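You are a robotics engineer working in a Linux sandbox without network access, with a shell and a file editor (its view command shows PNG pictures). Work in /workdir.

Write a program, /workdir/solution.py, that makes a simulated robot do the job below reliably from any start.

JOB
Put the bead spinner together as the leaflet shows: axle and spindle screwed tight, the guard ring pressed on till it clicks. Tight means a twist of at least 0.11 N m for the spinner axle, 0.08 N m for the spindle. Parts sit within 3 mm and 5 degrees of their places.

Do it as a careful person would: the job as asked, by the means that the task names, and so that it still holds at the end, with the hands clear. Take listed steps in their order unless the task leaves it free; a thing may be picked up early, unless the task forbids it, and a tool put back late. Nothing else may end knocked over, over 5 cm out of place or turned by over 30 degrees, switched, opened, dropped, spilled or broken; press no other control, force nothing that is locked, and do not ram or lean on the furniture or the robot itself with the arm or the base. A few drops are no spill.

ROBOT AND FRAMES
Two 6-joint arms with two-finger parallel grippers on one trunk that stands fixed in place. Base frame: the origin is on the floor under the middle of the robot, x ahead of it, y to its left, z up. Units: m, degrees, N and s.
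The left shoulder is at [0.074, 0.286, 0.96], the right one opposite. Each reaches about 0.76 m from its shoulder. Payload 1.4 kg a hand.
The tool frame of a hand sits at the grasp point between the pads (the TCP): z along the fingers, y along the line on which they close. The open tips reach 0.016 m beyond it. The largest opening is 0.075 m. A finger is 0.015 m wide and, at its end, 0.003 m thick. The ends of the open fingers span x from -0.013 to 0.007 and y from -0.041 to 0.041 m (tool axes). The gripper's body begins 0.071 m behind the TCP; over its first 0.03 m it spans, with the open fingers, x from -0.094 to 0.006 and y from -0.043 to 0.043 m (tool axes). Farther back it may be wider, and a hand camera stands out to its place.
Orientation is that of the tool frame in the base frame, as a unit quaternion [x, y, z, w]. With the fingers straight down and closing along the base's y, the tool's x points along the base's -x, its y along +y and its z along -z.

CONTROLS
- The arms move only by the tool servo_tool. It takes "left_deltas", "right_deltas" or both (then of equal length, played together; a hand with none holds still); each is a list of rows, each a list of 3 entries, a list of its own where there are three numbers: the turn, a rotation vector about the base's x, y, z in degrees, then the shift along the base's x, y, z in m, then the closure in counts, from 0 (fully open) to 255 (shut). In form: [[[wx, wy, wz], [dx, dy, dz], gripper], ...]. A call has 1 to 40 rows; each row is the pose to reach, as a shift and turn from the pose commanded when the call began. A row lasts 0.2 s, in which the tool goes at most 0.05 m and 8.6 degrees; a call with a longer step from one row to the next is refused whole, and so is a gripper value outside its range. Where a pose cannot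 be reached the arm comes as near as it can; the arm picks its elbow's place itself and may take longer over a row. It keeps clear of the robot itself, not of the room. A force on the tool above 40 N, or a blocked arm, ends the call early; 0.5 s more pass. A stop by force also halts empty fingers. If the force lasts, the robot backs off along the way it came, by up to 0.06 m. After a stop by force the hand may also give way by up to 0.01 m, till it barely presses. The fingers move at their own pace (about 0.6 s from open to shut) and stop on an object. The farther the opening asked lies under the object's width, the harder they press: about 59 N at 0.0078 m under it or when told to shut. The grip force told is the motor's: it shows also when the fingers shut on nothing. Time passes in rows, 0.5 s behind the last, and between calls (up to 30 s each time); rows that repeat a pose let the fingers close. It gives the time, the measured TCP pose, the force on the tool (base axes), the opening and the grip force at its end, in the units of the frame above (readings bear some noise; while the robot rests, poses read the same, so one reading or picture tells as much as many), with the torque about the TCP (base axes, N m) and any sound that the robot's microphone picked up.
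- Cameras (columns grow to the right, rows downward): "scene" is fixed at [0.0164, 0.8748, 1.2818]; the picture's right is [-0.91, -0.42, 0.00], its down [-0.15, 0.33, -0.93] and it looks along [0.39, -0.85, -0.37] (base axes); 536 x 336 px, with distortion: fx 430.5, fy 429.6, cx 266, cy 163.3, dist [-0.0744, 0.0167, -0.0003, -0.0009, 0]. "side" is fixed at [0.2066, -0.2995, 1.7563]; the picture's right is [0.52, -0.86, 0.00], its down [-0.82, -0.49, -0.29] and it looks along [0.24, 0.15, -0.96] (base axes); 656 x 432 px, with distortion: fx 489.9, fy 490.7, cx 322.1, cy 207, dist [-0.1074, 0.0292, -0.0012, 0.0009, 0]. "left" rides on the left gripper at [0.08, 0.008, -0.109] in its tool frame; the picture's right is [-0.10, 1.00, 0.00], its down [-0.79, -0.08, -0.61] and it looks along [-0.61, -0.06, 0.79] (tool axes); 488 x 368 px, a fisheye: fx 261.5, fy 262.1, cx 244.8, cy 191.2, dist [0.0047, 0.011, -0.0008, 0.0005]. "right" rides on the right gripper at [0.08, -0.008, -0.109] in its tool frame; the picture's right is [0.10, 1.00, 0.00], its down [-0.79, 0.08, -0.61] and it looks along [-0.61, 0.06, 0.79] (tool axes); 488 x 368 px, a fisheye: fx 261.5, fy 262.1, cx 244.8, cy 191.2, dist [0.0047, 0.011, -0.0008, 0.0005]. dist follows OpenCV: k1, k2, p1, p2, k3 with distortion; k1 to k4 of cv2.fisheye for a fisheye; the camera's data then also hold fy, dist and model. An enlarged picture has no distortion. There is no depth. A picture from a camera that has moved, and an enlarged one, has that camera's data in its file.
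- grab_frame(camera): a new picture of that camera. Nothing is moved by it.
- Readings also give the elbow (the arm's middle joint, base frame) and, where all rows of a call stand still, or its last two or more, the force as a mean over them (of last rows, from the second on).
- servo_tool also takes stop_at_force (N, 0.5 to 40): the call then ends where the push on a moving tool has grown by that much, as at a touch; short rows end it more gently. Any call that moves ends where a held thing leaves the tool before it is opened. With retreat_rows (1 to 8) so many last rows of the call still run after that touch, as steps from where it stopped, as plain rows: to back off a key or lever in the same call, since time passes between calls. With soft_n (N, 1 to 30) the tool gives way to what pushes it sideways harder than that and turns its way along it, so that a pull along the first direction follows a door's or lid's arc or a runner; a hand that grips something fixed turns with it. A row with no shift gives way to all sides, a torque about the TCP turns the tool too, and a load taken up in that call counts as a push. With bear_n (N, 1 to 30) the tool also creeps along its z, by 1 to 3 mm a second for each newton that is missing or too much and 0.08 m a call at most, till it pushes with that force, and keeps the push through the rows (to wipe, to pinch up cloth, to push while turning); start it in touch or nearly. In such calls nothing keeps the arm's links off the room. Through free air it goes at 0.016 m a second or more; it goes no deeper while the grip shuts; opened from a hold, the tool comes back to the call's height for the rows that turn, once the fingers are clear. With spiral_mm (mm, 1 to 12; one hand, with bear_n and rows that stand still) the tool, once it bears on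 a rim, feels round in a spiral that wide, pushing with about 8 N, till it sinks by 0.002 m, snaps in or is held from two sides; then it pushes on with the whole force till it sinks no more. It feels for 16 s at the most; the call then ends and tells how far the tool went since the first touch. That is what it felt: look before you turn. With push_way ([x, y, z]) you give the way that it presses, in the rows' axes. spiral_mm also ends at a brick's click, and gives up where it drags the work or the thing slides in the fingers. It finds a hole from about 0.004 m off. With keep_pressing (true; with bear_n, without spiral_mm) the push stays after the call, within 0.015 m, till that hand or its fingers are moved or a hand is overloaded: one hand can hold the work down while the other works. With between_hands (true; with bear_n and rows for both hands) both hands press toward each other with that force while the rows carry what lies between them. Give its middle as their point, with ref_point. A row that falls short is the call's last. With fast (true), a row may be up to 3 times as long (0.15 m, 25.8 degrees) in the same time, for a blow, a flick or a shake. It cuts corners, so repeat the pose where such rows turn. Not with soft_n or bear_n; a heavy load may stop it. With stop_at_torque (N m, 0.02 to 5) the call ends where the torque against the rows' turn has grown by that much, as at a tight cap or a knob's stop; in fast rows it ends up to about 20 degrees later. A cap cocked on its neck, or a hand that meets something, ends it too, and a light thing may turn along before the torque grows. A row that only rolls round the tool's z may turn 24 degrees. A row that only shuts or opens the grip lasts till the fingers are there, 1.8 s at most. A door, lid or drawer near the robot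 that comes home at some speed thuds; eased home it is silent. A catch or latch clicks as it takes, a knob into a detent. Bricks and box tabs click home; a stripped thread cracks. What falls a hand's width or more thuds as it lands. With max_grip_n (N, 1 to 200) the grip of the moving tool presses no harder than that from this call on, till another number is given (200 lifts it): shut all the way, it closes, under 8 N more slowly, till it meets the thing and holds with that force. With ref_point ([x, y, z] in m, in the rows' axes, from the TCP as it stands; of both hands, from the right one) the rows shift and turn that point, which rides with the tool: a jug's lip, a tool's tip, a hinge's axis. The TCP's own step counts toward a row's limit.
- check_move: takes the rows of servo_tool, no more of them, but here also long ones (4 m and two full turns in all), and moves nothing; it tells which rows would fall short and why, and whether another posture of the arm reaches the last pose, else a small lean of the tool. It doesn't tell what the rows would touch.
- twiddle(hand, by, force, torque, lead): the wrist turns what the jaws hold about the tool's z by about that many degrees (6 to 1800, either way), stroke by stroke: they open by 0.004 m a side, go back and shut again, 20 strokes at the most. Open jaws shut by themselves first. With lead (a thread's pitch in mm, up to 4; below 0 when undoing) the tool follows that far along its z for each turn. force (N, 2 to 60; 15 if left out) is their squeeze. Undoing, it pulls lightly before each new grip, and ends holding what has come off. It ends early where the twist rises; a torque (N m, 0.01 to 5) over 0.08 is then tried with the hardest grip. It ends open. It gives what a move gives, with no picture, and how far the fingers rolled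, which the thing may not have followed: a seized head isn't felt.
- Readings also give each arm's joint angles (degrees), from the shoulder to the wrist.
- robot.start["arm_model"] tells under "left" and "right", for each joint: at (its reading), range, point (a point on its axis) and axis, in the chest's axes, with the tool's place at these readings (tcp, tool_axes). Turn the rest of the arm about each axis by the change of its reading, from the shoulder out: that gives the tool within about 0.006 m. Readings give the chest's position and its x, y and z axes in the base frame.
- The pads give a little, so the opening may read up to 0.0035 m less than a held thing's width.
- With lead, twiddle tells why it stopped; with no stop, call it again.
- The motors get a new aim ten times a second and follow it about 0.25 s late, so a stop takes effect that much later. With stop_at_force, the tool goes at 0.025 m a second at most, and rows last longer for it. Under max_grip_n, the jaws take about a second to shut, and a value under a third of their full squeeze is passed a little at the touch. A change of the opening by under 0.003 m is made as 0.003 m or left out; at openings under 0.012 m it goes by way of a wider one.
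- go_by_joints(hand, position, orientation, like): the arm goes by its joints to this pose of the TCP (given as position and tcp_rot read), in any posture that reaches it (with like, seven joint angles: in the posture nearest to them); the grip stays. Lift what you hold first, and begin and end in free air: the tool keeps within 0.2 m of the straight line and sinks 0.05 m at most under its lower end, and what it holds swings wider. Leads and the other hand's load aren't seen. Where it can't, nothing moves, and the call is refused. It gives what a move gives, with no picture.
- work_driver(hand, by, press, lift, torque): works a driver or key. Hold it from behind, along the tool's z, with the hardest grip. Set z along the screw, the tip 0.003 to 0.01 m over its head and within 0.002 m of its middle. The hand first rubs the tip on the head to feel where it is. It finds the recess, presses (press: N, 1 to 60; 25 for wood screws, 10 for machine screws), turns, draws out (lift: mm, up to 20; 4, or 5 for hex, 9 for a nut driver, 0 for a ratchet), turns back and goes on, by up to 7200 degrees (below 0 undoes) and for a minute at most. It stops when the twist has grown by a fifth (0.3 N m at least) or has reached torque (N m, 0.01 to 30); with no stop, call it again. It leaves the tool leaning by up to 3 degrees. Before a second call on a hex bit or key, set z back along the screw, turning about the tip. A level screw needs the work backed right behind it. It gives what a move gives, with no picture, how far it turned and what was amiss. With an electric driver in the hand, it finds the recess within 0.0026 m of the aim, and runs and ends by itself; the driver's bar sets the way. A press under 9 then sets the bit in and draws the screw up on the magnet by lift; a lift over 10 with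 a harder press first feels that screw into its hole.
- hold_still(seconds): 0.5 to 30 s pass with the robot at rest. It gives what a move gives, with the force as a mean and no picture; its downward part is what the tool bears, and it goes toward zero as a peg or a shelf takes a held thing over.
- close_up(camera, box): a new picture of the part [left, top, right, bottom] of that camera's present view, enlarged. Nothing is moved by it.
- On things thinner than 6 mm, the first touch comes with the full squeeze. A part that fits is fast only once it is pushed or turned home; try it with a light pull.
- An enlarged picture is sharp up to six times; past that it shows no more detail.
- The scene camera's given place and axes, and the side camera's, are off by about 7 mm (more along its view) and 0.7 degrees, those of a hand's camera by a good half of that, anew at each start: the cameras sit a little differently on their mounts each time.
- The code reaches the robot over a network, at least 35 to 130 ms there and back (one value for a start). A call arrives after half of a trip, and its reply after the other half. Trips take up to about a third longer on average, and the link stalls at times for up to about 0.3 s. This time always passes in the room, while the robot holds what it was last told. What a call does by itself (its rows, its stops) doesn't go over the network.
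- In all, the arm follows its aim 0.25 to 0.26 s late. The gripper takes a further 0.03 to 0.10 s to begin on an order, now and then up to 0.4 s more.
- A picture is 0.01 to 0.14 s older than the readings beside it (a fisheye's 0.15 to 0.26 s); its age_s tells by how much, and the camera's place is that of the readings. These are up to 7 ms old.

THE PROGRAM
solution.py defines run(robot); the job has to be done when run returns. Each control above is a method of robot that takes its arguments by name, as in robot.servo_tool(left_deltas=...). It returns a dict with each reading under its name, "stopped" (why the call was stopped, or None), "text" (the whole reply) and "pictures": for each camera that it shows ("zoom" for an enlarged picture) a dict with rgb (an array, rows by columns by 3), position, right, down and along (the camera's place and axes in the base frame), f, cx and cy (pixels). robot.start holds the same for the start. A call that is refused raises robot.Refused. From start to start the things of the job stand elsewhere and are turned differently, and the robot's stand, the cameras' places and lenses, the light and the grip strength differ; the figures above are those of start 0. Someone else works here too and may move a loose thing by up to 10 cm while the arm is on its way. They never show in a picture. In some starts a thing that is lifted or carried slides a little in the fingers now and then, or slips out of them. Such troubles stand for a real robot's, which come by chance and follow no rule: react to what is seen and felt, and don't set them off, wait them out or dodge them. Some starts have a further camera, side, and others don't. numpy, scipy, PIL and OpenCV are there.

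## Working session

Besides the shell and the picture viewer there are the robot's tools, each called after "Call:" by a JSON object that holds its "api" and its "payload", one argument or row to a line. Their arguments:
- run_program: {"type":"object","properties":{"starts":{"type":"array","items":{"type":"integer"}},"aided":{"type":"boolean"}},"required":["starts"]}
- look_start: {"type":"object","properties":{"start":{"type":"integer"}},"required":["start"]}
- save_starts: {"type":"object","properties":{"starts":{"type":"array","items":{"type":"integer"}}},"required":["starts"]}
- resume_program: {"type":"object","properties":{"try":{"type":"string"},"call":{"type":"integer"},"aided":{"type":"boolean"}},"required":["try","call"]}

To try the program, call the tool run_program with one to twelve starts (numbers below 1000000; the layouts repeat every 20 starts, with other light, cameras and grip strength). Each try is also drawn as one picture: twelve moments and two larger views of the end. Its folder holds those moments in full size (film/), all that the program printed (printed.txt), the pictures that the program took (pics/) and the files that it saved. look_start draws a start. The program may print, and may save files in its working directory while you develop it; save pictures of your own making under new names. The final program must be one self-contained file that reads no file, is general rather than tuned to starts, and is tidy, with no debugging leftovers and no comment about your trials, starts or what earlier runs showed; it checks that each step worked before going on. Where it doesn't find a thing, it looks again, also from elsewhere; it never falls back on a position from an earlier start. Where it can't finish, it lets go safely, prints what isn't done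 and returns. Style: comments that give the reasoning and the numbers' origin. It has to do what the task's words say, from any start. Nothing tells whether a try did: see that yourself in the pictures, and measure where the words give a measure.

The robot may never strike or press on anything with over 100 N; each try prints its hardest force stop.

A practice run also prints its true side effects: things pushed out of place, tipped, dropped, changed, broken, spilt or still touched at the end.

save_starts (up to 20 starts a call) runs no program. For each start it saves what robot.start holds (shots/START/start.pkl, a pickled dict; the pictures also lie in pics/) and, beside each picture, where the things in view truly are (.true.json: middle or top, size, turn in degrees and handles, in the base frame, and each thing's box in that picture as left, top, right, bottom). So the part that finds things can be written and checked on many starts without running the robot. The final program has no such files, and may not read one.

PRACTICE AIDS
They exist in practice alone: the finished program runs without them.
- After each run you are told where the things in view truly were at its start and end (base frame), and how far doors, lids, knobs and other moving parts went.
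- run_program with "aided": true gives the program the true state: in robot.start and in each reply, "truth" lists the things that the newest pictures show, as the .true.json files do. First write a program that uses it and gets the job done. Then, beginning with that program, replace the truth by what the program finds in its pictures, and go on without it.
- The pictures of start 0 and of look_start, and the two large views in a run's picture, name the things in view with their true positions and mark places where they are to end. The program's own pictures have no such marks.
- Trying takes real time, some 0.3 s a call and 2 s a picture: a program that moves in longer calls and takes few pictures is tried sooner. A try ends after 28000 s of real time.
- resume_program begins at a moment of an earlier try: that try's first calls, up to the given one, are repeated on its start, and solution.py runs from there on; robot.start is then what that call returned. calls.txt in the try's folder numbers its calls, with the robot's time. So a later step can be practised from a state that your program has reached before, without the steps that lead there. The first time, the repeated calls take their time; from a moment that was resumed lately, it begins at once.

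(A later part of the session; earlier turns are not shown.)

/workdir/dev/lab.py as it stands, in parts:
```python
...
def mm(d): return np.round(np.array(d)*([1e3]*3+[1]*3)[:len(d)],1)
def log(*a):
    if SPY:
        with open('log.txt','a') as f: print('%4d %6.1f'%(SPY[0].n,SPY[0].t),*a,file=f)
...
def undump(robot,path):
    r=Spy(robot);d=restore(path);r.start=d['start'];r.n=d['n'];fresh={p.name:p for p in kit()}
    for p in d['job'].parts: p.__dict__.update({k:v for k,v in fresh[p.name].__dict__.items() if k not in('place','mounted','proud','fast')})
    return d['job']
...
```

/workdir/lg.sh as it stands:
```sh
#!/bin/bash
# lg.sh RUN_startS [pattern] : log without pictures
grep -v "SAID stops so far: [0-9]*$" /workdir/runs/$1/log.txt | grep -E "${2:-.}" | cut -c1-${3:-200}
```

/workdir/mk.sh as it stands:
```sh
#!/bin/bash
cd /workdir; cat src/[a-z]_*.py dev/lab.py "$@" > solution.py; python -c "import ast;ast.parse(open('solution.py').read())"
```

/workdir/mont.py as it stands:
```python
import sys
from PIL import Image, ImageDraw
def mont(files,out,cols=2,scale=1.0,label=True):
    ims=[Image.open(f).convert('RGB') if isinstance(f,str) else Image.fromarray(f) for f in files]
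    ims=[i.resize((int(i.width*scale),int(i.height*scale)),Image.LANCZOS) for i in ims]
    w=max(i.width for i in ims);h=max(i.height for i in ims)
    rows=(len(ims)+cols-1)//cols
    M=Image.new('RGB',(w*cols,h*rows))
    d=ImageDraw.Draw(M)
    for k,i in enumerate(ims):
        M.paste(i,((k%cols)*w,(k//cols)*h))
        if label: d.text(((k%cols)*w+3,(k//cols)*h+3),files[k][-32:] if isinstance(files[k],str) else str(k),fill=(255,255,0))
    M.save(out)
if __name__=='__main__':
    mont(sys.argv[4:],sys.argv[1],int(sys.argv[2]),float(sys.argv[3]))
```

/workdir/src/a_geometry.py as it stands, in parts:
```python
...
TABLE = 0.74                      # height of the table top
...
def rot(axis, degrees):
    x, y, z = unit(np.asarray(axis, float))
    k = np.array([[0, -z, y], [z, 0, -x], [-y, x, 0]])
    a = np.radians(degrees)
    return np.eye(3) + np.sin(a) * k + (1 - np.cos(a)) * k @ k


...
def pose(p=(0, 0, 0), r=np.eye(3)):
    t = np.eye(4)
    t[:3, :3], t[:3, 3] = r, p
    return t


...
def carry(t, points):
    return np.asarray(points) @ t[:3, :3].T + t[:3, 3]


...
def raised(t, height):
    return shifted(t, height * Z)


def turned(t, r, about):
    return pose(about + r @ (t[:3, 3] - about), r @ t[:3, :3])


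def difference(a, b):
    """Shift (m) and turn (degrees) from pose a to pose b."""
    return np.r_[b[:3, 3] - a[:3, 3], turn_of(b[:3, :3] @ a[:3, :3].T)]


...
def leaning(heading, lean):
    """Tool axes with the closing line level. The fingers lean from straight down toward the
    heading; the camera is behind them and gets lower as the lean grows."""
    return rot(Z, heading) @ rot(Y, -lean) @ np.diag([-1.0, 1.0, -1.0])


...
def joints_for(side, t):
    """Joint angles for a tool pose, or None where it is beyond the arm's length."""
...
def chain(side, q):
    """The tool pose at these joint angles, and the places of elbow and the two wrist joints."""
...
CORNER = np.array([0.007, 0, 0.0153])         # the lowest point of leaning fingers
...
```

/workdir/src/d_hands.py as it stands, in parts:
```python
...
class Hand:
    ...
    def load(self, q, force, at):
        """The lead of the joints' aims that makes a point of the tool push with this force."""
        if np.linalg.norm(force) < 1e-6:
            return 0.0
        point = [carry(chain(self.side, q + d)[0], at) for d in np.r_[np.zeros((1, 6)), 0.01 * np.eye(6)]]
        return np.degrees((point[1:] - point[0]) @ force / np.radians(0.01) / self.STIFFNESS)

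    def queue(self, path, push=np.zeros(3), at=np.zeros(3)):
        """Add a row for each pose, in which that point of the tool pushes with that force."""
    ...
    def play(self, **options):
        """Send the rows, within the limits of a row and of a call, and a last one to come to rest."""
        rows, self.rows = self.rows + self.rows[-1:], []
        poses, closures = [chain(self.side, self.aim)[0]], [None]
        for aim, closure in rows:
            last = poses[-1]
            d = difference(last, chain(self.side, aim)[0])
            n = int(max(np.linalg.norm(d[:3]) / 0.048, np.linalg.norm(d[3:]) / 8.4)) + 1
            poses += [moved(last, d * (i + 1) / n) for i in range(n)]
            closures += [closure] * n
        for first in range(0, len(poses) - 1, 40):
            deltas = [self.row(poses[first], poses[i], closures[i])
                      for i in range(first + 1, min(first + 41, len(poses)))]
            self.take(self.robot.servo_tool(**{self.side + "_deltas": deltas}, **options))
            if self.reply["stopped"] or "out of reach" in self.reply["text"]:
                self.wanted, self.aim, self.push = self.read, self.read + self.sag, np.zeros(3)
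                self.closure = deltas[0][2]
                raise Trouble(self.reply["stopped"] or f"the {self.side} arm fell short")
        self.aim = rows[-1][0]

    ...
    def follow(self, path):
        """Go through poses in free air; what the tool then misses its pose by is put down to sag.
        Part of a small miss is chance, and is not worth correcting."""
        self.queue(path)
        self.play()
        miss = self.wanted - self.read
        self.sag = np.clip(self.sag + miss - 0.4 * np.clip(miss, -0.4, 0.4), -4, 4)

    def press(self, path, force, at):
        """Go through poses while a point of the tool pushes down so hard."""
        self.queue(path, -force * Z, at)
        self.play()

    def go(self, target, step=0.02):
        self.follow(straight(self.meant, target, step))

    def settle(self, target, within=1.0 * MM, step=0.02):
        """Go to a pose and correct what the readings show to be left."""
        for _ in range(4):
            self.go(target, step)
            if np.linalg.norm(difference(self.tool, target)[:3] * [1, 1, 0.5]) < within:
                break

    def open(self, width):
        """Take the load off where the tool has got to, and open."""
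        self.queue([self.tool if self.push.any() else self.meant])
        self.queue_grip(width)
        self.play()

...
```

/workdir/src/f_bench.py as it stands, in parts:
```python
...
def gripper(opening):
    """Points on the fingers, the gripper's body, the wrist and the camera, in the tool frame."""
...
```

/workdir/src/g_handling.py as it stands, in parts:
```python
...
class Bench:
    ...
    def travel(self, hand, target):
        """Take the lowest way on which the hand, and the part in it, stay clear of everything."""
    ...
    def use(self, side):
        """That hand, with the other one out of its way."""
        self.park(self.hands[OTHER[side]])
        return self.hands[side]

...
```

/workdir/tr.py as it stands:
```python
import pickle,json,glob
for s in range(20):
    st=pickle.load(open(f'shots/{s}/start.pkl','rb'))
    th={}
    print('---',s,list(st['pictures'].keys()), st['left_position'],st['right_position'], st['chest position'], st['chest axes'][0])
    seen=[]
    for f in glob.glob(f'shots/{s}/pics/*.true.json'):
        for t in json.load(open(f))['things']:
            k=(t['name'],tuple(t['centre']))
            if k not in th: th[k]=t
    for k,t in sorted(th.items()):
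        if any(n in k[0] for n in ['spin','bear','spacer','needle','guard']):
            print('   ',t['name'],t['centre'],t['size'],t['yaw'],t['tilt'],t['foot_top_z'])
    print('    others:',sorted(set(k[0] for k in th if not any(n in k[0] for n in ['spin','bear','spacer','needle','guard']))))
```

View /workdir/v/a.png

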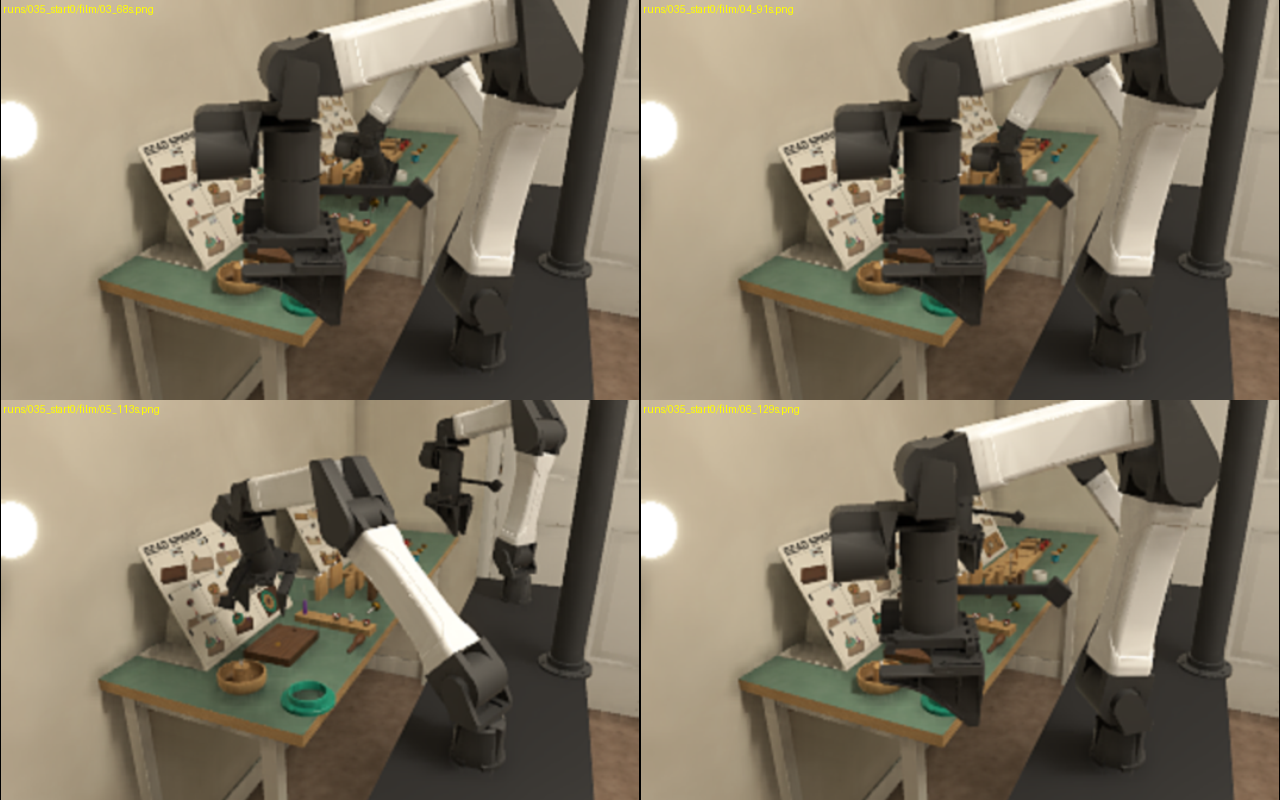

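```bash
cd /workdir; cat dev/off.py; cat > dev/t12.py <<'E'
exec(open('dev/off.py').read())
for p,q,o in (([0.4495,-0.3557,0.7612],[-0.583,0.782,-0.063,-0.212],.0266),([0.3854,-0.1375,0.7562],[0.455,0.844,0.091,-0.269],.0256)):
    t=pose(p,Rotation.from_quat(q).as_matrix());print(t[:3,:3]);g=gripper(o);w=carry(t,g);i=w[:,2].argmin();print('low',g[i],w[i]);j=joints_for('right',t);print(j,chain('right',j)[1], 'cam',carry(t,[.08,0,-.109]))
E
python dev/t12.py; grep -h "leant" runs/*/replies.txt | sort | uniq -c | sort -rn | head; grep -l "leant" runs/*/replies.txt; python - <<'E'
import json,glob
for f in sorted(glob.glob('/workdir/shots/[07]/pics/*scene.true.json')):
    for t in json.load(open(f)): print(f[-30:-20],t['name'],t.get('centre'),t.get('size'))
E
```

```text
# offline helpers
import glob,sys,os,pickle
sys.path.insert(0,'/workdir');os.chdir('/workdir')
for f in sorted(glob.glob('/workdir/src/[a-z]_*.py'))+['/workdir/dev/lab.py']: exec(compile(open(f).read(),f,'exec'))
from mont import mont
def viewof(e): return View(e['lens'],e['tint'],e['tool'],e['mount'],e['opening'])
def refit(path):
    e=restore(path);return Fit(viewof(e),e['shape'],e['guess'],e['spread'],e['covers'])
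[[-0.23 -0.94 -0.26]
 [-0.88  0.31 -0.35]
 [ 0.4   0.15 -0.9 ]]
low [-0.01 -0.02  0.02] [ 0.46 -0.36  0.74]
[  5.26  60.23  73.82  63.69 108.69 -65.21] [[ 0.31 -0.28  1.09]
 [ 0.53 -0.26  0.96]
 [ 0.5  -0.26  0.89]] cam [ 0.46 -0.39  0.89]
[[-0.44  0.82 -0.37]
 [ 0.72  0.57  0.4 ]
 [ 0.54 -0.09 -0.84]]
low [-0.01  0.02  0.02] [ 0.4  -0.13  0.74]
[ 9.03 57.4  85.92 56.62 63.15 60.88] [[ 0.3  -0.26  1.1 ]
 [ 0.49 -0.23  0.94]
 [ 0.47 -0.24  0.87]] cam [ 0.39 -0.12  0.89]
      2 the right forearm leant on something, up to 5 N
      2 the right forearm leant on something, up to 4 N
      2 the right forearm leant on something, up to 18 N
      1 the right forearm leant on something, up to 17 N
      1 the right forearm leant on something, up to 16 N
      1 the right forearm leant on something, up to 13 N
      1 the right forearm leant on something, up to 10 N
runs/035_start0/replies.txt
runs/035_start7/replies.txtTraceback (most recent call last):
  File "<stdin>", line 3, in <module>
TypeError: string indices must be integers, not 'str'
```

```bash
cd /workdir; cat > dev/z2.py <<'E'

def run(robot):
    job=undump(robot,'/workdir/runs/035_start10/job_1.pkl')
    hand=job.use('right')
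    for hd,lean,x,y in ((0,45,.42,-.2),(0,30,.42,-.2),(70,30,.33,-.16),(0,11,.33,-.18)):
        t=pose([x,y,TABLE+.001],leaning(hd,lean))@pose(-CORNER)
        hand.open(0.01);job.travel(hand,raised(t,.03));hand.settle(raised(t,.004))
        try:
            for f in (2,6,9,12,14,16,18,20,23,26,29,32):
                hand.press([t]*2,f,CORNER)
                d=difference(chain('right',hand.read)[0],chain('right',hand.aim)[0])
                log(hd,lean,f,'lead %.1f %.1f'%(np.linalg.norm(d[:3])*1e3,np.linalg.norm(d[3:])),hand.aim-hand.read,hand.reply['right_wrist_force'],mm(carry(hand.tool,CORNER)-carry(t,CORNER)))
        except Trouble as e:
            log('T',f,e)
        hand.queue([t]);hand.go(raised(t,.05))
E
./mk.sh dev/z2.py; python - <<'E'
import sys;sys.path.insert(0,'/workdir')
exec(open('/workdir/tr.py').read().split('if __name__')[0]) if 0 else None
E
grep FOUND runs/035_start10/log.txt
```

```text
  16   26.5 FOUND foot [462.1 -97.3] -86 rack [ 394.8 -275.7] axle (332, -83, 753, -26, 89) earing (306, -275, 768, 0, 0) sleeve (347, -277, 773, 0, 0) earing (382, -273, 768, 0, 0) bowl (458, 85, 769, 0, 0) d ring (327, 64, 752, 0, 0) pindle (293, -161, 749, 122, 96) needle (478, -272, 769, 0, 0)
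```

Call:
{"api": "resume_program", "payload": {
  "try": "035_start10",
  "call": 16,
  "aided": true
}}

```text
start 10: the program ran to its end; ended at 116 s after 68 calls; force stops 2, the hardest at 43 N; side effects: none; picture: runs/036_start10/film.png
truly, at the start (base frame, m): spinner foot middle [0.464, -0.097, 0.75], turned -87.0 degrees; ball bearing middle [0.388, -0.274, 0.768], turned 91.0 degrees; ball bearing middle [0.304, -0.276, 0.768], turned 91.0 degrees; spacer sleeve middle [0.346, -0.275, 0.773], turned 91.0 degrees; spinner bowl middle [0.459, 0.086, 0.77], turned 88.0 degrees; beading needle middle [0.476, -0.275, 0.796], turned 111.0 degrees; spinner axle middle [0.335, -0.083, 0.753], turned -11.0 degrees; guard ring middle [0.331, 0.064, 0.752], turned -84.0 degrees; spindle middle [0.296, -0.159, 0.75], turned -178.0 degrees; peg block middle [0.394, -0.274, 0.755], turned -89.0 degrees; brake cheek middle [0.358, -0.465, 0.774], turned -93.0 degrees; plain cheek middle [0.428, -0.465, 0.771], turned -86.0 degrees; coil bridge middle [0.503, -0.425, 0.779], turned 3.0 degrees; leaflet middle [0.64, -0.075, 0.873], turned -90.0 degrees; brake cheek middle [0.358, -0.545, 0.774], turned -87.0 degrees; plain cheek middle [0.428, -0.545, 0.771], turned -94.0 degrees
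truly, at the end (base frame, m): spinner foot middle [0.464, -0.097, 0.75], turned -87.0 degrees; ball bearing middle [0.388, -0.274, 0.768], turned 91.0 degrees; ball bearing middle [0.304, -0.276, 0.768], turned 91.0 degrees; spacer sleeve middle [0.346, -0.275, 0.773], turned 91.0 degrees; spinner bowl middle [0.459, 0.086, 0.77], turned 88.0 degrees; beading needle middle [0.476, -0.275, 0.796], turned 111.0 degrees; spinner axle middle [0.335, -0.083, 0.753], turned -11.0 degrees; guard ring middle [0.331, 0.064, 0.752], turned -84.0 degrees; spindle middle [0.303, -0.151, 0.75], turned 50.0 degrees; peg block middle [0.394, -0.274, 0.755], turned -89.0 degrees; brake cheek middle [0.358, -0.465, 0.774], turned -93.0 degrees; coil bridge middle [0.503, -0.425, 0.779], turned 3.0 degrees; plain cheek middle [0.428, -0.465, 0.771], turned -86.0 degrees; leaflet middle [0.64, -0.075, 0.873], turned -90.0 degrees; brake cheek middle [0.358, -0.545, 0.774], turned -87.0 degrees; plain cheek middle [0.428, -0.545, 0.771], turned -94.0 degrees
```

```bash
cd /workdir; cat runs/036_start10/log.txt | cut -c1-170
```

```text
  23   36.8 press 2 short [-4.3 -0.3 -2.1]
  23   36.8 0 45 2 lead 11.0 1.8 [-0.2   0.85  0.32  0.61 -0.54 -0.07] [-0.6, -1.2, 4.7] [-4.3 -0.3 -2.1]
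  24   37.9 press 6 short [-5.1 -0.7 -3. ]
  24   37.9 0 45 6 lead 38.8 7.2 [-0.14  1.91  1.06  4.15 -1.4   0.05] [-2.0, -1.2, 9.7] [-5.1 -0.7 -3. ]
  25   39.1 press 9 short [-5.4 -1.8 -3.9]
  25   39.1 0 45 9 lead 59.5 11.3 [ 0.07  2.63  1.58  6.92 -1.96  0.19] [-2.0, -0.6, 12.6] [-5.4 -1.8 -3.9]
  26   40.3 press 12 short [-7.3 -1.1 -5.2]
  26   40.3 0 45 12 lead 78.8 15.1 [-0.11  3.39  2.14  9.32 -2.68  0.08] [-0.4, -0.2, 15.7] [-7.3 -1.1 -5.2]
  27   41.5 press 14 short [-7.8 -1.3 -5.7]
  27   41.5 0 45 14 lead 92.3 17.7 [-0.08  3.92  2.5  11.07 -3.08  0.19] [-0.9, 0.4, 16.6] [-7.8 -1.3 -5.7]
  28   42.6 press 16 short [-10.8  -2.2  -7.3]
  28   42.6 0 45 16 lead 103.0 20.2 [-0.12  4.45  2.45 12.99 -3.63  0.12] [0.7, -1.4, 17.6] [-10.8  -2.2  -7.3]
  29   43.8 press 18 short [-11.   -3.5  -7.9]
  29   43.8 0 45 18 lead 116.2 22.9 [ 0.13  4.95  2.79 14.8  -3.96  0.18] [-2.5, -0.5, 22.0] [-11.   -3.5  -7.9]
  30   45.0 press 20 short [-12.3  -3.8  -9.8]
  30   45.0 0 45 20 lead 128.1 25.4 [ 0.15  5.2   3.11 16.71 -4.37  0.14] [-0.6, 0.2, 21.3] [-12.3  -3.8  -9.8]
  31   46.2 SAID right hand out of reach, approached as far as the arm can: row 1 (row 1: the arm would meet the robot's body; short by 0.012 m and 2.0 degrees) | stopped
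  31   46.2 T 23 stopped in row 2 (right hand): the arm was blocked (hand on something outside); the commanded pose is now the measured one
  38   55.5 press 2 short [-4.7 -1.3 -1.9]
  38   55.5 0 30 2 lead 14.0 3.3 [ 0.02 -0.77  0.07 -2.28  1.01  0.64] [-2.0, -0.8, 5.1] [-4.7 -1.3 -1.9]
  39   56.7 press 6 short [-5.6 -1.1 -2.4]
  39   56.7 0 30 6 lead 8.1 1.1 [-0.    0.28  1.06 -0.66  0.61  0.69] [-1.8, -0.8, 9.3] [-5.6 -1.1 -2.4]
  40   57.8 press 9 short [-6.  -1.3 -3.2]
  40   57.8 0 30 9 lead 24.0 3.7 [0.01 1.06 1.53 1.11 0.26 0.81] [-1.1, -0.3, 14.3] [-6.  -1.3 -3.2]
  41   59.0 press 12 short [-6.2 -2.  -3.8]
  41   59.0 0 30 12 lead 40.1 6.4 [ 0.09  1.76  2.34  2.32 -0.16  0.76] [-1.7, -0.9, 18.0] [-6.2 -2.  -3.8]
  42   60.2 press 14 short [-7.  -1.6 -4.5]
  42   60.2 0 30 14 lead 50.2 8.3 [ 0.07  2.28  2.63  3.44 -0.29  0.71] [-2.6, -0.2, 21.5] [-7.  -1.6 -4.5]
  43   61.4 press 16 short [-7.7 -2.2 -4.8]
  43   61.4 0 30 16 lead 60.4 10.2 [ 0.08  2.85  2.99  4.37 -0.62  0.73] [-3.9, -1.8, 23.6] [-7.7 -2.2 -4.8]
  44   62.5 press 18 short [-10.2  -2.4  -7.5]
  44   62.5 0 30 18 lead 68.0 11.7 [ 0.01  3.07  3.25  5.4  -0.86  0.74] [-3.3, -0.5, 26.4] [-10.2  -2.4  -7.5]
  45   63.7 press 20 short [-13.1  -2.9 -10. ]
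  45   63.7 0 30 20 lead 75.3 13.1 [-0.09  3.32  3.58  6.19 -1.18  0.74] [-2.8, -0.7, 26.5] [-13.1  -2.9 -10. ]
  46   64.9 press 23 short [-14.4  -3.3 -11. ]
  46   64.9 0 30 23 lead 89.9 15.6 [-0.01  4.02  4.32  7.3  -1.4   0.75] [-2.2, -1.4, 31.3] [-14.4  -3.3 -11. ]
  47   66.0 press 26 short [-14.7  -2.7 -11.7]
  47   66.0 0 30 26 lead 105.5 18.3 [-0.06  4.64  5.29  8.37 -1.69  0.77] [-3.9, -1.5, 35.4] [-14.7  -2.7 -11.7]
  48   67.0 SAID stopped in row 2 (right hand): the force on the tool passed its limit at 40 N (the readings are from after the stop); the commanded pose is now the measu
  48   67.0 T 29 stopped in row 2 (right hand): the force on the tool passed its limit at 40 N (the readings are from after the stop); the commanded pose is now the measu
  56   78.7 press 2 short [-1.  -7.1 -1.5]
  56   78.7 70 30 2 lead 30.7 6.2 [-4.31 -1.26 -3.52  2.63 -6.17 -0.89] [-0.9, -0.7, 6.7] [-1.  -7.1 -1.5]
  57   79.8 press 6 short [-1.7 -8.  -2.1]
  57   79.8 70 30 6 lead 17.2 4.5 [-4.21 -0.39 -2.96  4.13 -4.84 -1.1 ] [-2.6, -0.8, 9.7] [-1.7 -8.  -2.1]
  58   81.0 press 9 short [-2.2 -7.7 -2.5]
  58   81.0 70 30 9 lead 12.8 4.7 [-4.41  0.18 -2.37  5.1  -4.02 -1.23] [-1.7, -1.3, 16.3] [-2.2 -7.7 -2.5]
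  59   82.2 press 12 short [-2.5 -7.7 -3. ]
  59   82.2 70 30 12 lead 18.2 5.2 [-4.5   0.62 -1.47  5.7  -3.22 -1.87] [-1.4, -1.5, 20.1] [-2.5 -7.7 -3. ]
  60   83.3 press 14 short [-2.5 -8.1 -3.5]
  60   83.3 70 30 14 lead 24.5 6.1 [-4.38  0.88 -0.89  6.06 -2.42 -1.71] [-3.1, -1.9, 24.7] [-2.5 -8.1 -3.5]
  61   84.5 press 16 short [-3.7 -8.6 -4.4]
  61   84.5 70 30 16 lead 30.8 7.2 [-4.42  1.19 -0.63  6.78 -1.81 -1.76] [-1.0, -1.7, 26.8] [-3.7 -8.6 -4.4]
  62   85.7 press 18 short [-5.9 -9.6 -6.9]
  62   85.7 70 30 18 lead 36.0 8.1 [-4.47  1.19 -0.34  7.44 -1.25 -1.75] [-2.6, -1.1, 28.8] [-5.9 -9.6 -6.9]
  63   86.9 press 20 short [ -7.8 -10.5  -8. ]
  63   86.9 70 30 20 lead 41.9 9.1 [-4.67  1.54 -0.1   8.02 -0.97 -2.05] [-2.4, -2.1, 31.4] [ -7.8 -10.5  -8. ]
  64   87.9 SAID stopped in row 3 (right hand): the force on the tool passed its limit at 43 N (the readings are from after the stop); the commanded pose is now the measu
  64   87.9 T 23 stopped in row 3 (right hand): the force on the tool passed its limit at 43 N (the readings are from after the stop); the commanded pose is now the measu
  72   99.6 press 2 short [-5.8 -1.3 -1.3]
  72   99.6 0 11 2 lead 45.5 7.0 [ 0.27 -3.13 -4.18  1.96  4.46  0.76] [-0.3, -0.8, 3.1] [-5.8 -1.3 -1.3]
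  73  100.8 press 6 short [-5.6 -2.1 -1.8]
  73  100.8 0 11 6 lead 36.8 6.2 [ 0.4  -2.41 -3.52  1.86  4.66  0.78] [-0.9, 0.1, 7.9] [-5.6 -2.1 -1.8]
  74  102.0 press 9 short [-5.8 -2.2 -2.2]
  74  102.0 0 11 9 lead 30.6 5.7 [ 0.39 -1.78 -3.16  1.95  4.85  0.88] [-0.3, 0.9, 11.2] [-5.8 -2.2 -2.2]
  75  103.2 press 12 short [-6.2 -1.9 -2.6]
  75  103.2 0 11 12 lead 25.0 5.4 [ 0.29 -1.25 -2.63  1.81  4.95  0.78] [-0.2, 1.0, 14.4] [-6.2 -1.9 -2.6]
  76  104.3 press 14 short [-6.1 -2.3 -2.8]
  76  104.3 0 11 14 lead 21.1 5.4 [ 0.42 -0.96 -2.14  1.55  5.19  0.89] [-1.0, 0.3, 17.6] [-6.1 -2.3 -2.8]
  77  105.5 press 16 short [-6.1 -2.2 -3.2]
  77  105.5 0 11 16 lead 18.0 5.2 [ 0.32 -0.62 -1.81  1.54  5.19  0.81] [0.0, -0.6, 21.2] [-6.1 -2.2 -3.2]
  78  106.7 press 18 short [-6.2 -2.2 -3.4]
  78  106.7 0 11 18 lead 15.5 5.4 [ 0.34 -0.45 -1.12  1.02  5.35  0.82] [-0.2, 0.0, 25.2] [-6.2 -2.2 -3.4]
  79  107.9 press 20 short [-6.2 -2.5 -3.7]
  79  107.9 0 11 20 lead 13.8 5.4 [ 0.39 -0.04 -0.89  1.09  5.48  0.87] [-0.3, -0.1, 26.8] [-6.2 -2.5 -3.7]
  80  109.0 press 23 short [-8.2 -2.6 -5. ]
  80  109.0 0 11 23 lead 14.6 5.8 [ 0.32  0.33 -0.44  0.89  5.73  0.89] [-0.3, -0.2, 29.6] [-8.2 -2.6 -5. ]
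  81  110.2 press 26 short [-10.9  -4.3  -7.6]
  81  110.2 0 11 26 lead 15.3 5.8 [0.32 0.4  0.05 0.59 5.77 0.88] [0.0, -0.2, 30.3] [-10.9  -4.3  -7.6]
  82  111.4 press 29 short [-11.1  -4.3  -8.1]
  82  111.4 0 11 29 lead 18.9 6.2 [ 0.38  0.62  1.06 -0.14  6.08  0.92] [-1.5, -0.1, 34.9] [-11.1  -4.3  -8.1]
  83  112.6 press 32 short [-11.3  -4.3  -8.2]
  83  112.6 0 11 32 lead 23.9 6.7 [ 0.36  1.3   1.43 -0.12  6.26  0.91] [-0.1, -0.5, 38.6] [-11.3  -4.3  -8.2]
```

```bash
cd /workdir; python - <<'E'
import re
s=open('src/d_hands.py').read()
s=s.replace("""        miss = self.wanted - self.read
        self.sag = np.clip(self.sag + miss - 0.4 * np.clip(miss, -0.4, 0.4), -4, 4)
""","""        miss = self.wanted - self.read
        sag = self.sag + miss - 0.4 * np.clip(miss, -0.4, 0.4)
        # More than 2 degrees is no sag: after a stop, the robot's aim is not quite known.
        self.sag = np.clip(sag, -2, 2)
        self.aim = self.aim - (sag - self.sag)
""")
s=s.replace("""                self.wanted, self.aim, self.push = self.read, self.read + self.sag, np.zeros(3)
""","""                self.wanted, self.aim, self.sag, self.push = self.read, self.read, np.zeros(6), np.zeros(3)
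""")
open('src/d_hands.py','w').write(s)
E
cat > dev/z2.py <<'E'

def run(robot):
    job=undump(robot,'/workdir/runs/035_start10/job_1.pkl')
    hand=job.use('right')
    for hd,lean,x,y,mode in ((0,45,.45,-.21,0),(0,45,.45,-.21,1),(0,45,.45,-.21,2),(0,25,.45,-.21,1),(0,25,.45,-.21,2)):
        t=pose([x,y,TABLE+.001],leaning(hd,lean))@pose(-CORNER)
        hand.open(0.01);job.travel(hand,raised(t,.03));hand.settle(raised(t,.004))
        try:
            for f in (2,4,6,8,10,12,14,16,18,20,22):
                hand.press([t],f,CORNER)
                if mode==0: hand.press([t]*5,f,CORNER)
                if mode==1: hand.press([raised(t,-.0004*k) for k in range(1,6)],f,CORNER)
                if mode==2: hand.press([turned(t,rot(Z,-.8*k),carry(t,CORNER)) for k in range(1,6)],f,CORNER)
                d=difference(chain('right',hand.read)[0],chain('right',hand.aim)[0])
                last=(hd,lean,mode,f,'lead %.1f %.1f'%(np.linalg.norm(d[:3])*1e3,np.linalg.norm(d[3:])),hand.aim-hand.read,hand.reply['right_wrist_force'])
        except Trouble as e:
            log('T',f,e)
        log(*last)
        hand.queue([t]);hand.go(raised(t,.05))
E
./mk.sh dev/z2.py
```

```text
(no output)
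```

Call:
{"api": "resume_program", "payload": {
  "try": "035_start10",
  "call": 16,
  "aided": false
}}

```text
start 10: the program ran to its end; ended at 222 s after 136 calls; force stops 0; side effects: none; picture: runs/037_start10/film.png
truly, at the start (base frame, m): spinner foot middle [0.464, -0.097, 0.75], turned -87.0 degrees; ball bearing middle [0.388, -0.274, 0.768], turned 91.0 degrees; ball bearing middle [0.304, -0.276, 0.768], turned 91.0 degrees; spacer sleeve middle [0.346, -0.275, 0.773], turned 91.0 degrees; spinner bowl middle [0.459, 0.086, 0.77], turned 88.0 degrees; beading needle middle [0.476, -0.275, 0.796], turned 111.0 degrees; spinner axle middle [0.335, -0.083, 0.753], turned -11.0 degrees; guard ring middle [0.331, 0.064, 0.752], turned -84.0 degrees; spindle middle [0.296, -0.159, 0.75], turned -178.0 degrees; peg block middle [0.394, -0.274, 0.755], turned -89.0 degrees; brake cheek middle [0.358, -0.465, 0.774], turned -93.0 degrees; plain cheek middle [0.428, -0.465, 0.771], turned -86.0 degrees; coil bridge middle [0.503, -0.425, 0.779], turned 3.0 degrees; leaflet middle [0.64, -0.075, 0.873], turned -90.0 degrees; brake cheek middle [0.358, -0.545, 0.774], turned -87.0 degrees; plain cheek middle [0.428, -0.545, 0.771], turned -94.0 degrees
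truly, at the end (base frame, m): spinner foot middle [0.464, -0.097, 0.75], turned -87.0 degrees; ball bearing middle [0.388, -0.274, 0.768], turned 91.0 degrees; ball bearing middle [0.304, -0.276, 0.768], turned 91.0 degrees; spacer sleeve middle [0.346, -0.275, 0.773], turned 91.0 degrees; spinner bowl middle [0.459, 0.086, 0.77], turned 88.0 degrees; beading needle middle [0.476, -0.275, 0.796], turned 111.0 degrees; spinner axle middle [0.335, -0.083, 0.753], turned -11.0 degrees; guard ring middle [0.331, 0.064, 0.752], turned -84.0 degrees; spindle middle [0.296, -0.159, 0.75], turned -178.0 degrees; peg block middle [0.394, -0.274, 0.755], turned -89.0 degrees; coil bridge middle [0.503, -0.425, 0.779], turned 3.0 degrees; leaflet middle [0.64, -0.075, 0.873], turned -90.0 degrees; plain cheek middle [0.428, -0.465, 0.771], turned -86.0 degrees; brake cheek middle [0.358, -0.465, 0.774], turned -93.0 degrees; coil bridge middle [0.503, -0.535, 0.779], turned -3.0 degrees; plain cheek middle [0.428, -0.545, 0.771], turned -94.0 degrees
```

```bash
cd /workdir; grep -v " press " runs/037_start10/log.txt | cut -c1-170
```

```text
  42   64.6 SAID stopped in row 2 (right hand): the arm was blocked (hand on something outside); the commanded pose is now the measured one
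  42   64.6 T 22 stopped in row 2 (right hand): the arm was blocked (hand on something outside); the commanded pose is now the measured one
  42   64.6 0 45 0 20 lead 136.5 26.0 [-0.03  6.05  3.61 16.13 -3.6   0.09] [-0.8, 0.6, 21.7]
  71  103.7 0 45 1 22 lead 130.2 24.4 [-0.11  5.46  3.93 14.86 -3.15  0.43] [-8.4, -2.1, 35.3]
  97  141.2 0 45 2 22 lead 133.0 25.1 [ 0.36  5.27  3.92 15.92 -3.34  1.38] [-6.5, -3.0, 31.6]
 123  179.0 0 25 1 22 lead 86.8 14.5 [ 0.11  4.86  4.22  5.42 -0.26  0.57] [-1.5, -0.2, 25.9]
 151  218.4 0 25 2 22 lead 86.3 14.7 [ 0.3   4.74  4.05  5.97 -0.07  1.27] [-1.1, -1.2, 25.2]
```

```bash
cd /workdir; cat > dev/z2.py <<'E'

def run(robot):
    job=undump(robot,'/workdir/runs/035_start10/job_1.pkl')
    hand=job.use('left')
    for hd,lean,x,y,fs in ((0,45,.5,.21,range(2,24,2)),(0,45,.5,.21,(3,8,13,18)),(0,45,.5,.21,(14,)),(-20,45,.48,-.05,range(2,24,2)),(-20,45,.48,-.05,(3,8,13,18)),(-20,45,.48,-.05,(14,))):
        t=pose([x,y,TABLE+.001+(y<0)*.0205],leaning(hd,lean))@pose(-CORNER)
        hand.open(0.01);job.travel(hand,raised(t,.03));hand.settle(raised(t,.004));last=()
        try:
            for f in fs:
                hand.press([t],f,CORNER)
                d=difference(chain('left',hand.read)[0],chain('left',hand.aim)[0])
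                last=(hd,lean,f,'lead %.1f %.1f'%(np.linalg.norm(d[:3])*1e3,np.linalg.norm(d[3:])),hand.aim-hand.read,hand.reply['left_wrist_force'])
        except Trouble as e:
            log('T',f,e)
        log(*last)
        hand.queue([t]);hand.go(raised(t,.05))
E
./mk.sh dev/z2.py
```

```text
(no output)
```

Call:
{"api": "resume_program", "payload": {
  "try": "035_start10",
  "call": 16,
  "aided": false
}}

```text
start 10: the program ran to its end; ended at 107 s after 57 calls; force stops 0; side effects: none; picture: runs/038_start10/film.png
truly, at the start (base frame, m): spinner foot middle [0.464, -0.097, 0.75], turned -87.0 degrees; ball bearing middle [0.388, -0.274, 0.768], turned 91.0 degrees; ball bearing middle [0.304, -0.276, 0.768], turned 91.0 degrees; spacer sleeve middle [0.346, -0.275, 0.773], turned 91.0 degrees; spinner bowl middle [0.459, 0.086, 0.77], turned 88.0 degrees; beading needle middle [0.476, -0.275, 0.796], turned 111.0 degrees; spinner axle middle [0.335, -0.083, 0.753], turned -11.0 degrees; guard ring middle [0.331, 0.064, 0.752], turned -84.0 degrees; spindle middle [0.296, -0.159, 0.75], turned -178.0 degrees; peg block middle [0.394, -0.274, 0.755], turned -89.0 degrees; brake cheek middle [0.358, -0.465, 0.774], turned -93.0 degrees; plain cheek middle [0.428, -0.465, 0.771], turned -86.0 degrees; coil bridge middle [0.503, -0.425, 0.779], turned 3.0 degrees; leaflet middle [0.64, -0.075, 0.873], turned -90.0 degrees; brake cheek middle [0.358, -0.545, 0.774], turned -87.0 degrees; plain cheek middle [0.428, -0.545, 0.771], turned -94.0 degrees
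truly, at the end (base frame, m): spinner foot middle [0.464, -0.097, 0.75], turned -87.0 degrees; ball bearing middle [0.388, -0.274, 0.768], turned 91.0 degrees; ball bearing middle [0.304, -0.276, 0.768], turned 91.0 degrees; spacer sleeve middle [0.346, -0.275, 0.773], turned 91.0 degrees; spinner bowl middle [0.459, 0.086, 0.77], turned 88.0 degrees; beading needle middle [0.476, -0.275, 0.796], turned 111.0 degrees; spinner axle middle [0.335, -0.083, 0.753], turned -11.0 degrees; guard ring middle [0.331, 0.064, 0.752], turned -84.0 degrees; spindle middle [0.296, -0.159, 0.75], turned -178.0 degrees; leaflet middle [0.64, -0.075, 0.873], turned -90.0 degrees; peg block middle [0.394, -0.274, 0.755], turned -89.0 degrees; brake cheek middle [0.358, -0.465, 0.774], turned -93.0 degrees; brake cheek middle [0.358, -0.545, 0.774], turned -87.0 degrees; plain cheek middle [0.428, -0.465, 0.771], turned -86.0 degrees; plain cheek middle [0.428, -0.545, 0.771], turned -94.0 degrees; coil bridge middle [0.503, -0.425, 0.779], turned 3.0 degrees
```

```bash
cd /workdir; grep -v -E " press |SAID" runs/038_start10/log.txt | cut -c1-170
```

```text
  30   46.2 T 20 stopped in row 2 (left hand): the arm was blocked (hand on something outside); the commanded pose is now the measured one
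  30   46.2 0 45 18 lead 138.1 25.3 [ 0.14  6.3   3.48 15.45 -2.4   0.2 ] [-1.9, 1.4, 23.3]
  39   57.5 0 45 18 lead 119.5 21.2 [-0.    4.8   4.07 12.23 -1.4  -0.04] [-6.0, 2.8, 25.5]
  45   66.9 0 45 14 lead 94.6 16.7 [-0.06  3.83  3.08  9.77 -1.04 -0.  ] [-3.8, 1.0, 20.9]
  59   86.3 T 16 stopped in row 2 (left hand): the arm was blocked (hand on something outside); the commanded pose is now the measured one
  59   86.3 -20 45 14 lead 120.3 19.2 [-0.56  5.25  4.67  8.96 -2.54 -0.64] [-3.6, 2.5, 20.3]
  67   97.0 T 18 stopped in row 3 (left hand): the arm was blocked (hand on something outside); the commanded pose is now the measured one
  67   97.0 -20 45 13 lead 108.7 17.0 [-0.09  5.22  3.84  7.78 -1.61 -0.28] [-3.8, 1.7, 17.9]
  72  104.7 -20 45 14 lead 118.9 18.4 [ 0.01  5.54  4.68  8.01 -2.06 -0.05] [-4.6, 3.5, 21.5]
```

```bash
cd /workdir; grep -l -i "snap\|ring" dev/x*.py; for f in $(grep -l "heard" runs/*/replies.txt); do echo $f $(grep -c heard $f) $(grep -h heard $f | sort | uniq -c | head -3); done; for r in 020 021 022 023 024 025; do for f in runs/${r}_*/printed.txt; do echo "== $f"; head -c 900 $f; done; done
```

```text
dev/x10.py
dev/x13.py
dev/x14.py
dev/x15.py
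dev/x16.py
dev/x17.py
dev/x18.py
dev/x19.py
dev/x7.py
dev/x8.py
runs/026_start10/replies.txt 1 1 heard: snap
runs/035_start3/replies.txt 1 1 heard: snap
== runs/020_*/printed.txt
== runs/021_start10/printed.txt
bearing room 19.468321798860103
   bearing [-3.28 -4.19 -2.21 -0.25  0.36 -0.  ] sup 0.68/398 sd [0.22 0.03 0.21 0.23 0.19 0.01]
   bearing [-0.08 -1.06  0.01 -0.23  0.31 -0.  ] sup 0.73/470 sd [0.2  0.02 0.14 0.16 0.14 0.01]
   down [ 0.46  1.47 18.11  0.02 -0.22  0.04]
   shut t 395.9 p [ 296.47 -279.59  793.61] F [-0.8  0.3  0.7] Tq [0.0, 0.0, -0.06] w 0.0009 g 0.0  
   up t 396.7 p [ 296.47 -279.59  793.61] F [-0.2  0.7  0.2] Tq [-0.04, -0.01, -0.03] w 0.0009 g 0.0  right hand out of reach, approached as far as the arm can: row 1 (row 1: the arm would meet the robot's body; short by 0.013 m and 1.0 degrees)
 foot right gap [ 1.08  0.77 -1.06  0.56  0.1   0.07] sup 0.85/129 left [ 0.14 -0.08 -0.15  0.3   0.07  0.15] sd [0.24 0.22 0.29 0.34 0.32 0.25]
   held [-2.02  0.25 -3.2  -0.11  2.02  0.01] sup 0.05/477 sd [0.84 0.5  0.71 1.13 0.66 2.  ]
   axle [-1.41  1.14  1.71  0.36  0.31 -0.== runs/022_start10/printed.txt
-0.08693183822677103 0.8 0 -27.958319399663004 36 right hand would fall short: row 28, 29, 30, 31, 32, 33, 34, 35, 36 (row 28: the arm would meet the robot's body; short by 0.009 m and 0.0 degrees; no clear posture reaches the last pose from here) ['stopped', 'text', 'right hand would fall short', 'truth', 'pictures']
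-0.4405792477487384 0.76 67 31.923713351128974 21 every row is in reach ['stopped', 'text', 'every row is in reach', 'truth', 'pictures']
-0.10421760781270745 0.88 67 40.131245151550786 19 right hand would fall short: row 18, 19 (row 18: the arm would meet the robot's body; short by 0.167 m and 0.0 degrees; no clear posture reaches the last pose from here; it does with the tool turned by [-10.0, 5.0, -10.0] degrees about the base axes) ['stopped', 'text', 'right hand would fall short', 'truth', 'pictures']
0.08299128155902796 0.76 67 -16.749520485904903 24 right hand would == runs/023_start10/printed.txt
bearing room 37.39189126099265
   bearing [-3.72 -4.34 -1.45 -0.43  0.17  0.  ] sup 0.68/399 sd [0.17 0.03 0.24 0.28 0.29 0.01]
   bearing [-0.34 -0.65 -0.11 -0.35  0.25 -0.  ] sup 0.62/476 sd [0.16 0.03 0.18 0.23 0.22 0.01]
   down [-0.    1.24  0.7   0.18 -0.23  0.16]
   shut t 396.3 p [ 298.99 -280.35  778.11] F [0.6 0.4 0.8] Tq [-0.03, 0.05, 0.01] w 0.0209 g 27.9  
   up t 398.3 p [ 299.88 -279.94  803.27] F [ 1.1 -0.4 -0.8] Tq [0.01, -0.02, 0.02] w 0.0209 g 28.4  
 foot right gap [0.1  0.22 0.6  0.34 0.24 0.53] sup 0.91/149 left [ 0.02 -0.05  0.01  0.17  0.17  0.08] sd [0.13 0.13 0.22 0.3  0.34 0.15]
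   held [-0.2   1.26  0.29 -0.16  0.18 -0.  ] sup 0.76/431 sd [0.13 0.09 0.16 0.17 0.18 2.  ]
   axle [ 0.21  1.19 -0.53 -0.07  0.6   0.  ] sup 0.47/212 sd [0.16 0.12 0.35 0.16 0.16 0.01]
   held [ 0.38 -0.62 -0.49 -0.06  0.13  0.  ] sup 0.76/432 sd [0.14 0.1  0.17 0.17 0.18 2.  ]
   ax== runs/024_start10/printed.txt
bowl room 71.91368958023756
   bowl [-3.2   1.67 -3.19  0.35  0.03 -0.  ] sup 0.88/329 sd [0.15 0.12 0.16 0.15 0.15 0.01]
   bowl [-0.48  0.76 -0.41  0.77  0.79  0.  ] sup 0.90/299 sd [0.15 0.13 0.14 0.16 0.15 0.01]
   down [-0.47  0.43  0.17  0.05 -0.21  0.07]
   shut t 528.1 p [451.66  90.76 783.02] F [-1.9  0.3  0. ] Tq [-0.01, -0.05, 0.02] w 0.0335 g 27.0  
   up t 530.0 p [448.21  92.86 803.47] F [ 0.7  0.2 -2.9] Tq [-0.02, 0.01, -0.02] w 0.0335 g 27.6  
room 17.163049850485898
   held [ 1.4   1.02  0.73  0.88  0.25 -0.  ] sup 0.68/275 sd [0.14 0.15 0.13 0.14 0.15 2.  ]
 foot left gap [ 3.45  0.21 -1.07 -0.38 -0.08  0.46] sup 0.67/104 left [ 0.12 -0.01 -0.15 -0.23  0.11 -0.1 ] sd [0.25 0.26 0.37 0.43 0.46 0.29]
   axle [ 1.13  1.25  1.99 -0.64  0.04 -0.  ] sup 0.61/313 sd [0.14 0.17 0.42 0.13 0.13 0.01]
foot [ 1.33 -0.59  0.6   0.45 -0.81  0.25]
   T spinner bowl [0.464, -0.08, 0.83== runs/025_start10/printed.txt
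ring room 46.94244372070591
   ring [-4.97 -1.02 -3.57  1.06  0.47 -0.  ] sup 0.69/350 sd [0.07 0.15 0.17 0.18 0.16 0.01]
   ring [ 0.65  0.72 -0.11  1.71  0.81 -0.  ] sup 0.71/326 sd [0.07 0.15 0.14 0.14 0.14 0.01]
   down [ 0.39  1.44  0.19  0.25 -0.02  0.3 ]
   shut t 571.6 p [348.33  96.77 768.36] F [ 0.5 -1.4  1.2] Tq [0.03, 0.0, 0.01] w 0.0031 g 29.9  
   up t 573.6 p [347.67  98.75 792.61] F [-0.2  0.5 -1.5] Tq [-0.02, -0.03, 0.02] w 0.0031 g 30.1  
room 23.621221085085295
   held [ 3.23  0.57  2.14  1.02  1.   -0.  ] sup 0.66/275 sd [0.08 0.15 0.15 0.16 0.18 2.  ]
   bowl [-0.31 -0.54  0.04  0.39 -0.16 -0.  ] sup 0.89/162 sd [0.12 0.16 0.27 0.2  0.21 0.01]
   held [ 1.28  0.42 -0.62  0.14 -0.38 -0.  ] sup 0.72/281 sd [0.08 0.17 0.16 0.14 0.17 2.  ]
   bowl [-0.66  0.51  0.52  0.73  0.    0.  ] sup 0.72/177 sd [0.13 0.21 0.18 0.17 0.19 0.01]
   T spinner bowl [0.461, -0.079, 0.803head: cannot open 'runs/020_*/printed.txt' for reading: No such file or directory
```

```bash
cd /workdir; tail -c 1300 runs/025_start10/printed.txt | cut -c1-200; echo ======; cut -c1-200 runs/026_start10/printed.txt | tail -14; echo =====; ./lg.sh 035_start3 | grep -v " o[0-9]* " | sed -n '/STEP 7/,$p' | cut -c1-150 | head -30; grep -B22 "heard" runs/035_start3/replies.txt | grep -E "^---|heard"
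```

```text
.621221085085295
   held [ 3.23  0.57  2.14  1.02  1.   -0.  ] sup 0.66/275 sd [0.08 0.15 0.15 0.16 0.18 2.  ]
   bowl [-0.31 -0.54  0.04  0.39 -0.16 -0.  ] sup 0.89/162 sd [0.12 0.16 0.27 0.2  0.21 0.01]
   held [ 1.28  0.42 -0.62  0.14 -0.38 -0.  ] sup 0.72/281 sd [0.08 0.17 0.16 0.14 0.17 2.  ]
   bowl [-0.66  0.51  0.52  0.73  0.    0.  ] sup 0.72/177 sd [0.13 0.21 0.18 0.17 0.19 0.01]
   T spinner bowl [0.461, -0.079, 0.803] yaw 73.0 tilt 0 [0.774, 0.833] 
   T guard ring [0.462, -0.078, 0.825] yaw -85.0 tilt 1 [0.811, 0.838] 
   est [458.15 -79.8  810.62] [456.95 -80.37 773.67]
   at 0.0326 [-0.79  1.52 29.43] [0.7 0.1 0.9]
   T guard ring [0.461, -0.077, 0.817] yaw -85.0 tilt 1 [0.804, 0.83] 
   at 0.029599999999999998 [-0.42  0.95 27.54] [ 0.7 -1.   1.2]
   T guard ring [0.461, -0.078, 0.815] yaw -85.0 tilt 1 [0.802, 0.828] 
   at 0.0266 [-0.19  0.65 27.26] [ 1.6 -2.3  3.4]
   T guard ring [0.461, -0.078, 0.815] yaw -85.0 tilt 1 [0.802, 0.829] 
[]
   on [ 2.23  0.84 -2.54  1.09  0.41  0.  ] sup 0.72/345 sd [0.07 0.14 0.16 0.17 0.16 0.01]
   T guard ring [0.461, -0.079, 0.815] yaw -85.0 tilt 0 [0.803, 0.827] 
   T spinner bowl [0.461, -0.079, 0.803] yaw 73.0 tilt 0 [0.774, 0.833] 
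   T spinner foot [0.457, -0.102, 0.75] yaw -100.0 tilt 0 [0.74, 0.761] 
[ 2.23  0.84 27.46]
======
   on [-2.22 -1.91  0.06  1.07  0.86  0.  ] sup 0.71/356 sd [0.08 0.1  0.13 0.16 0.15 0.01]
2 [ 0.11 -2.89 23.59] [-0.45 -0.09 -0.03] [ 1.  -1.9  4.3] [] [0.461, -0.081, 0.815] 4 [0.798, 0.833]
5 [-0.19 -2.42 21.98] [-0.69 -0.12  0.09] [-2.8  2.2  5.7] [] [0.46, -0.081, 0.815] 5 [0.798, 0.833]
8 [-1.01 -2.51 21.29] [-0.71  0.2   0.11] [ 1.  -0.4  8.4] [] [0.46, -0.082, 0.815] 5 [0.797, 0.833]
12 [-2.47 -2.66 17.99] [-0.78  0.73  0.12] [ 0.9 -1.4 12.4] [] [0.46, -0.082, 0.815] 6 [0.796, 0.834]
16 [-5.02 -2.59 15.65] [-0.67  1.47  0.08] [-1.3  2.7 16.7] [] [0.459, -0.082, 0.815] 6 [0.795, 0.835]
20 [-6.36 -1.18 11.99] [-0.71  2.16  0.16] [ 0.4  1.3 20.5] ['heard: snap'] [0.46, -0.081, 0.814] 6 [0.795, 0.834]
   on [-0.03 -0.97 -0.5   0.98  0.57 -0.  ] sup 0.70/377 sd [0.08 0.09 0.14 0.15 0.15 0.01]
   T guard ring [0.461, -0.08, 0.814] yaw -83.0 tilt 0 [0.802, 0.826] 
   T spinner bowl [0.461, -0.079, 0.803] yaw 75.0 tilt 0 [0.774, 0.833] 
   T spinner foot [0.457, -0.102, 0.75] yaw -100.0 tilt 0 [0.74, 0.761] 
=====
 323  603.9 STEP 7 press the guard ring on
 327  613.4 TROUBLE the guard ring is not where it should be [('press_ring_on', 1698), ('mount', 1596), ('holder_of', 1584), ('fetch', 1465), ('take',
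 342  644.8 FOUND foot [ 441.7 -132.9] -93 rack [ 420.4 -278.6] d ring (318, 13, 752, 0, 0) pindle (314, -417, 749, -104, 96) needle (505, -277, 769, 
 349  663.2 AT guard ring right hd 69 lean 25 room 64 miss [-0.5 -0.9 -0.6]
 350  665.5 shut right 0.003
 369  684.2 press 1.5 short [-0.3 -0.8 -1.1]
 373  687.7 CONFIRMED guard ring T:d ring [0.442, -0.113] y60 t0 z0.803 T:r foot [0.441, -0.136] y-93 t0 z0.74
 383  706.0 AT guard ring left hd -52 lean 45 room 69 miss [-0.2  0.1 -1. ]
 384  707.2 press 3 short [ 0.1  0.1 -3.2]
 385  708.4 press 8 short [ -2.7   3.9 -14.3]
 386  710.5 TROUBLE the guard ring did not click [('press_ring_on', 1715)]
 394  720.5 AT guard ring left hd -52 lean 45 room 69 miss [-0.8  0.1  0.8]
 395  721.7 press 3 short [-0.2  0.2 -1. ]
 396  722.9 press 8 short [ 0.2 -1.7 -3.2]
 397  724.6 SAID heard: snap | stops so far: 4 | stopped in row 3 (left hand): the arm was blocked (hand on something outside); the commanded pose is 
 397  724.6 TROUBLE stopped in row 3 (left hand): the arm was blocked (hand on something outside); the commanded pose is now the measured one [('press
 414  743.0 AT guard ring left hd -52 lean 45 room 69 miss [ 3.  -3.5  3.5]
 415  744.2 press 3 short [-4.6  2.8 -1.4]
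 416  745.4 press 8 short [-4.3  4.1 -3.8]
 417  746.6 press 13 short [-6.8  3.8 -6.7]
 418  749.2 TROUBLE the guard ring did not click [('press_ring_on', 1715)]
 435  767.9 AT guard ring left hd -52 lean 45 room 69 miss [ 2.5 -3.   3.5]
 436  769.1 press 3 short [-3.7  3.2 -1.2]
 437  770.3 press 8 short [-3.6  4.7 -3.4]
 438  771.5 press 13 short [-5.9  4.9 -6.4]
 439  774.0 TROUBLE the guard ring did not click [('press_ring_on', 1715)]
 456  792.8 AT guard ring left hd -52 lean 45 room 69 miss [ 3.4 -2.8  3. ]
 457  794.0 press 3 short [-3.6  4.2 -1.1]
 458  795.2 press 8 short [-4.   5.2 -4. ]
 459  796.4 press 13 short [-5.9  5.8 -6.8]
--- 397 servo_tool {'left_deltas': (3, array([6.2, 5.7, 0.2]), array([-24. ,  26. , -34.5]), 8)}
heard: snap
```

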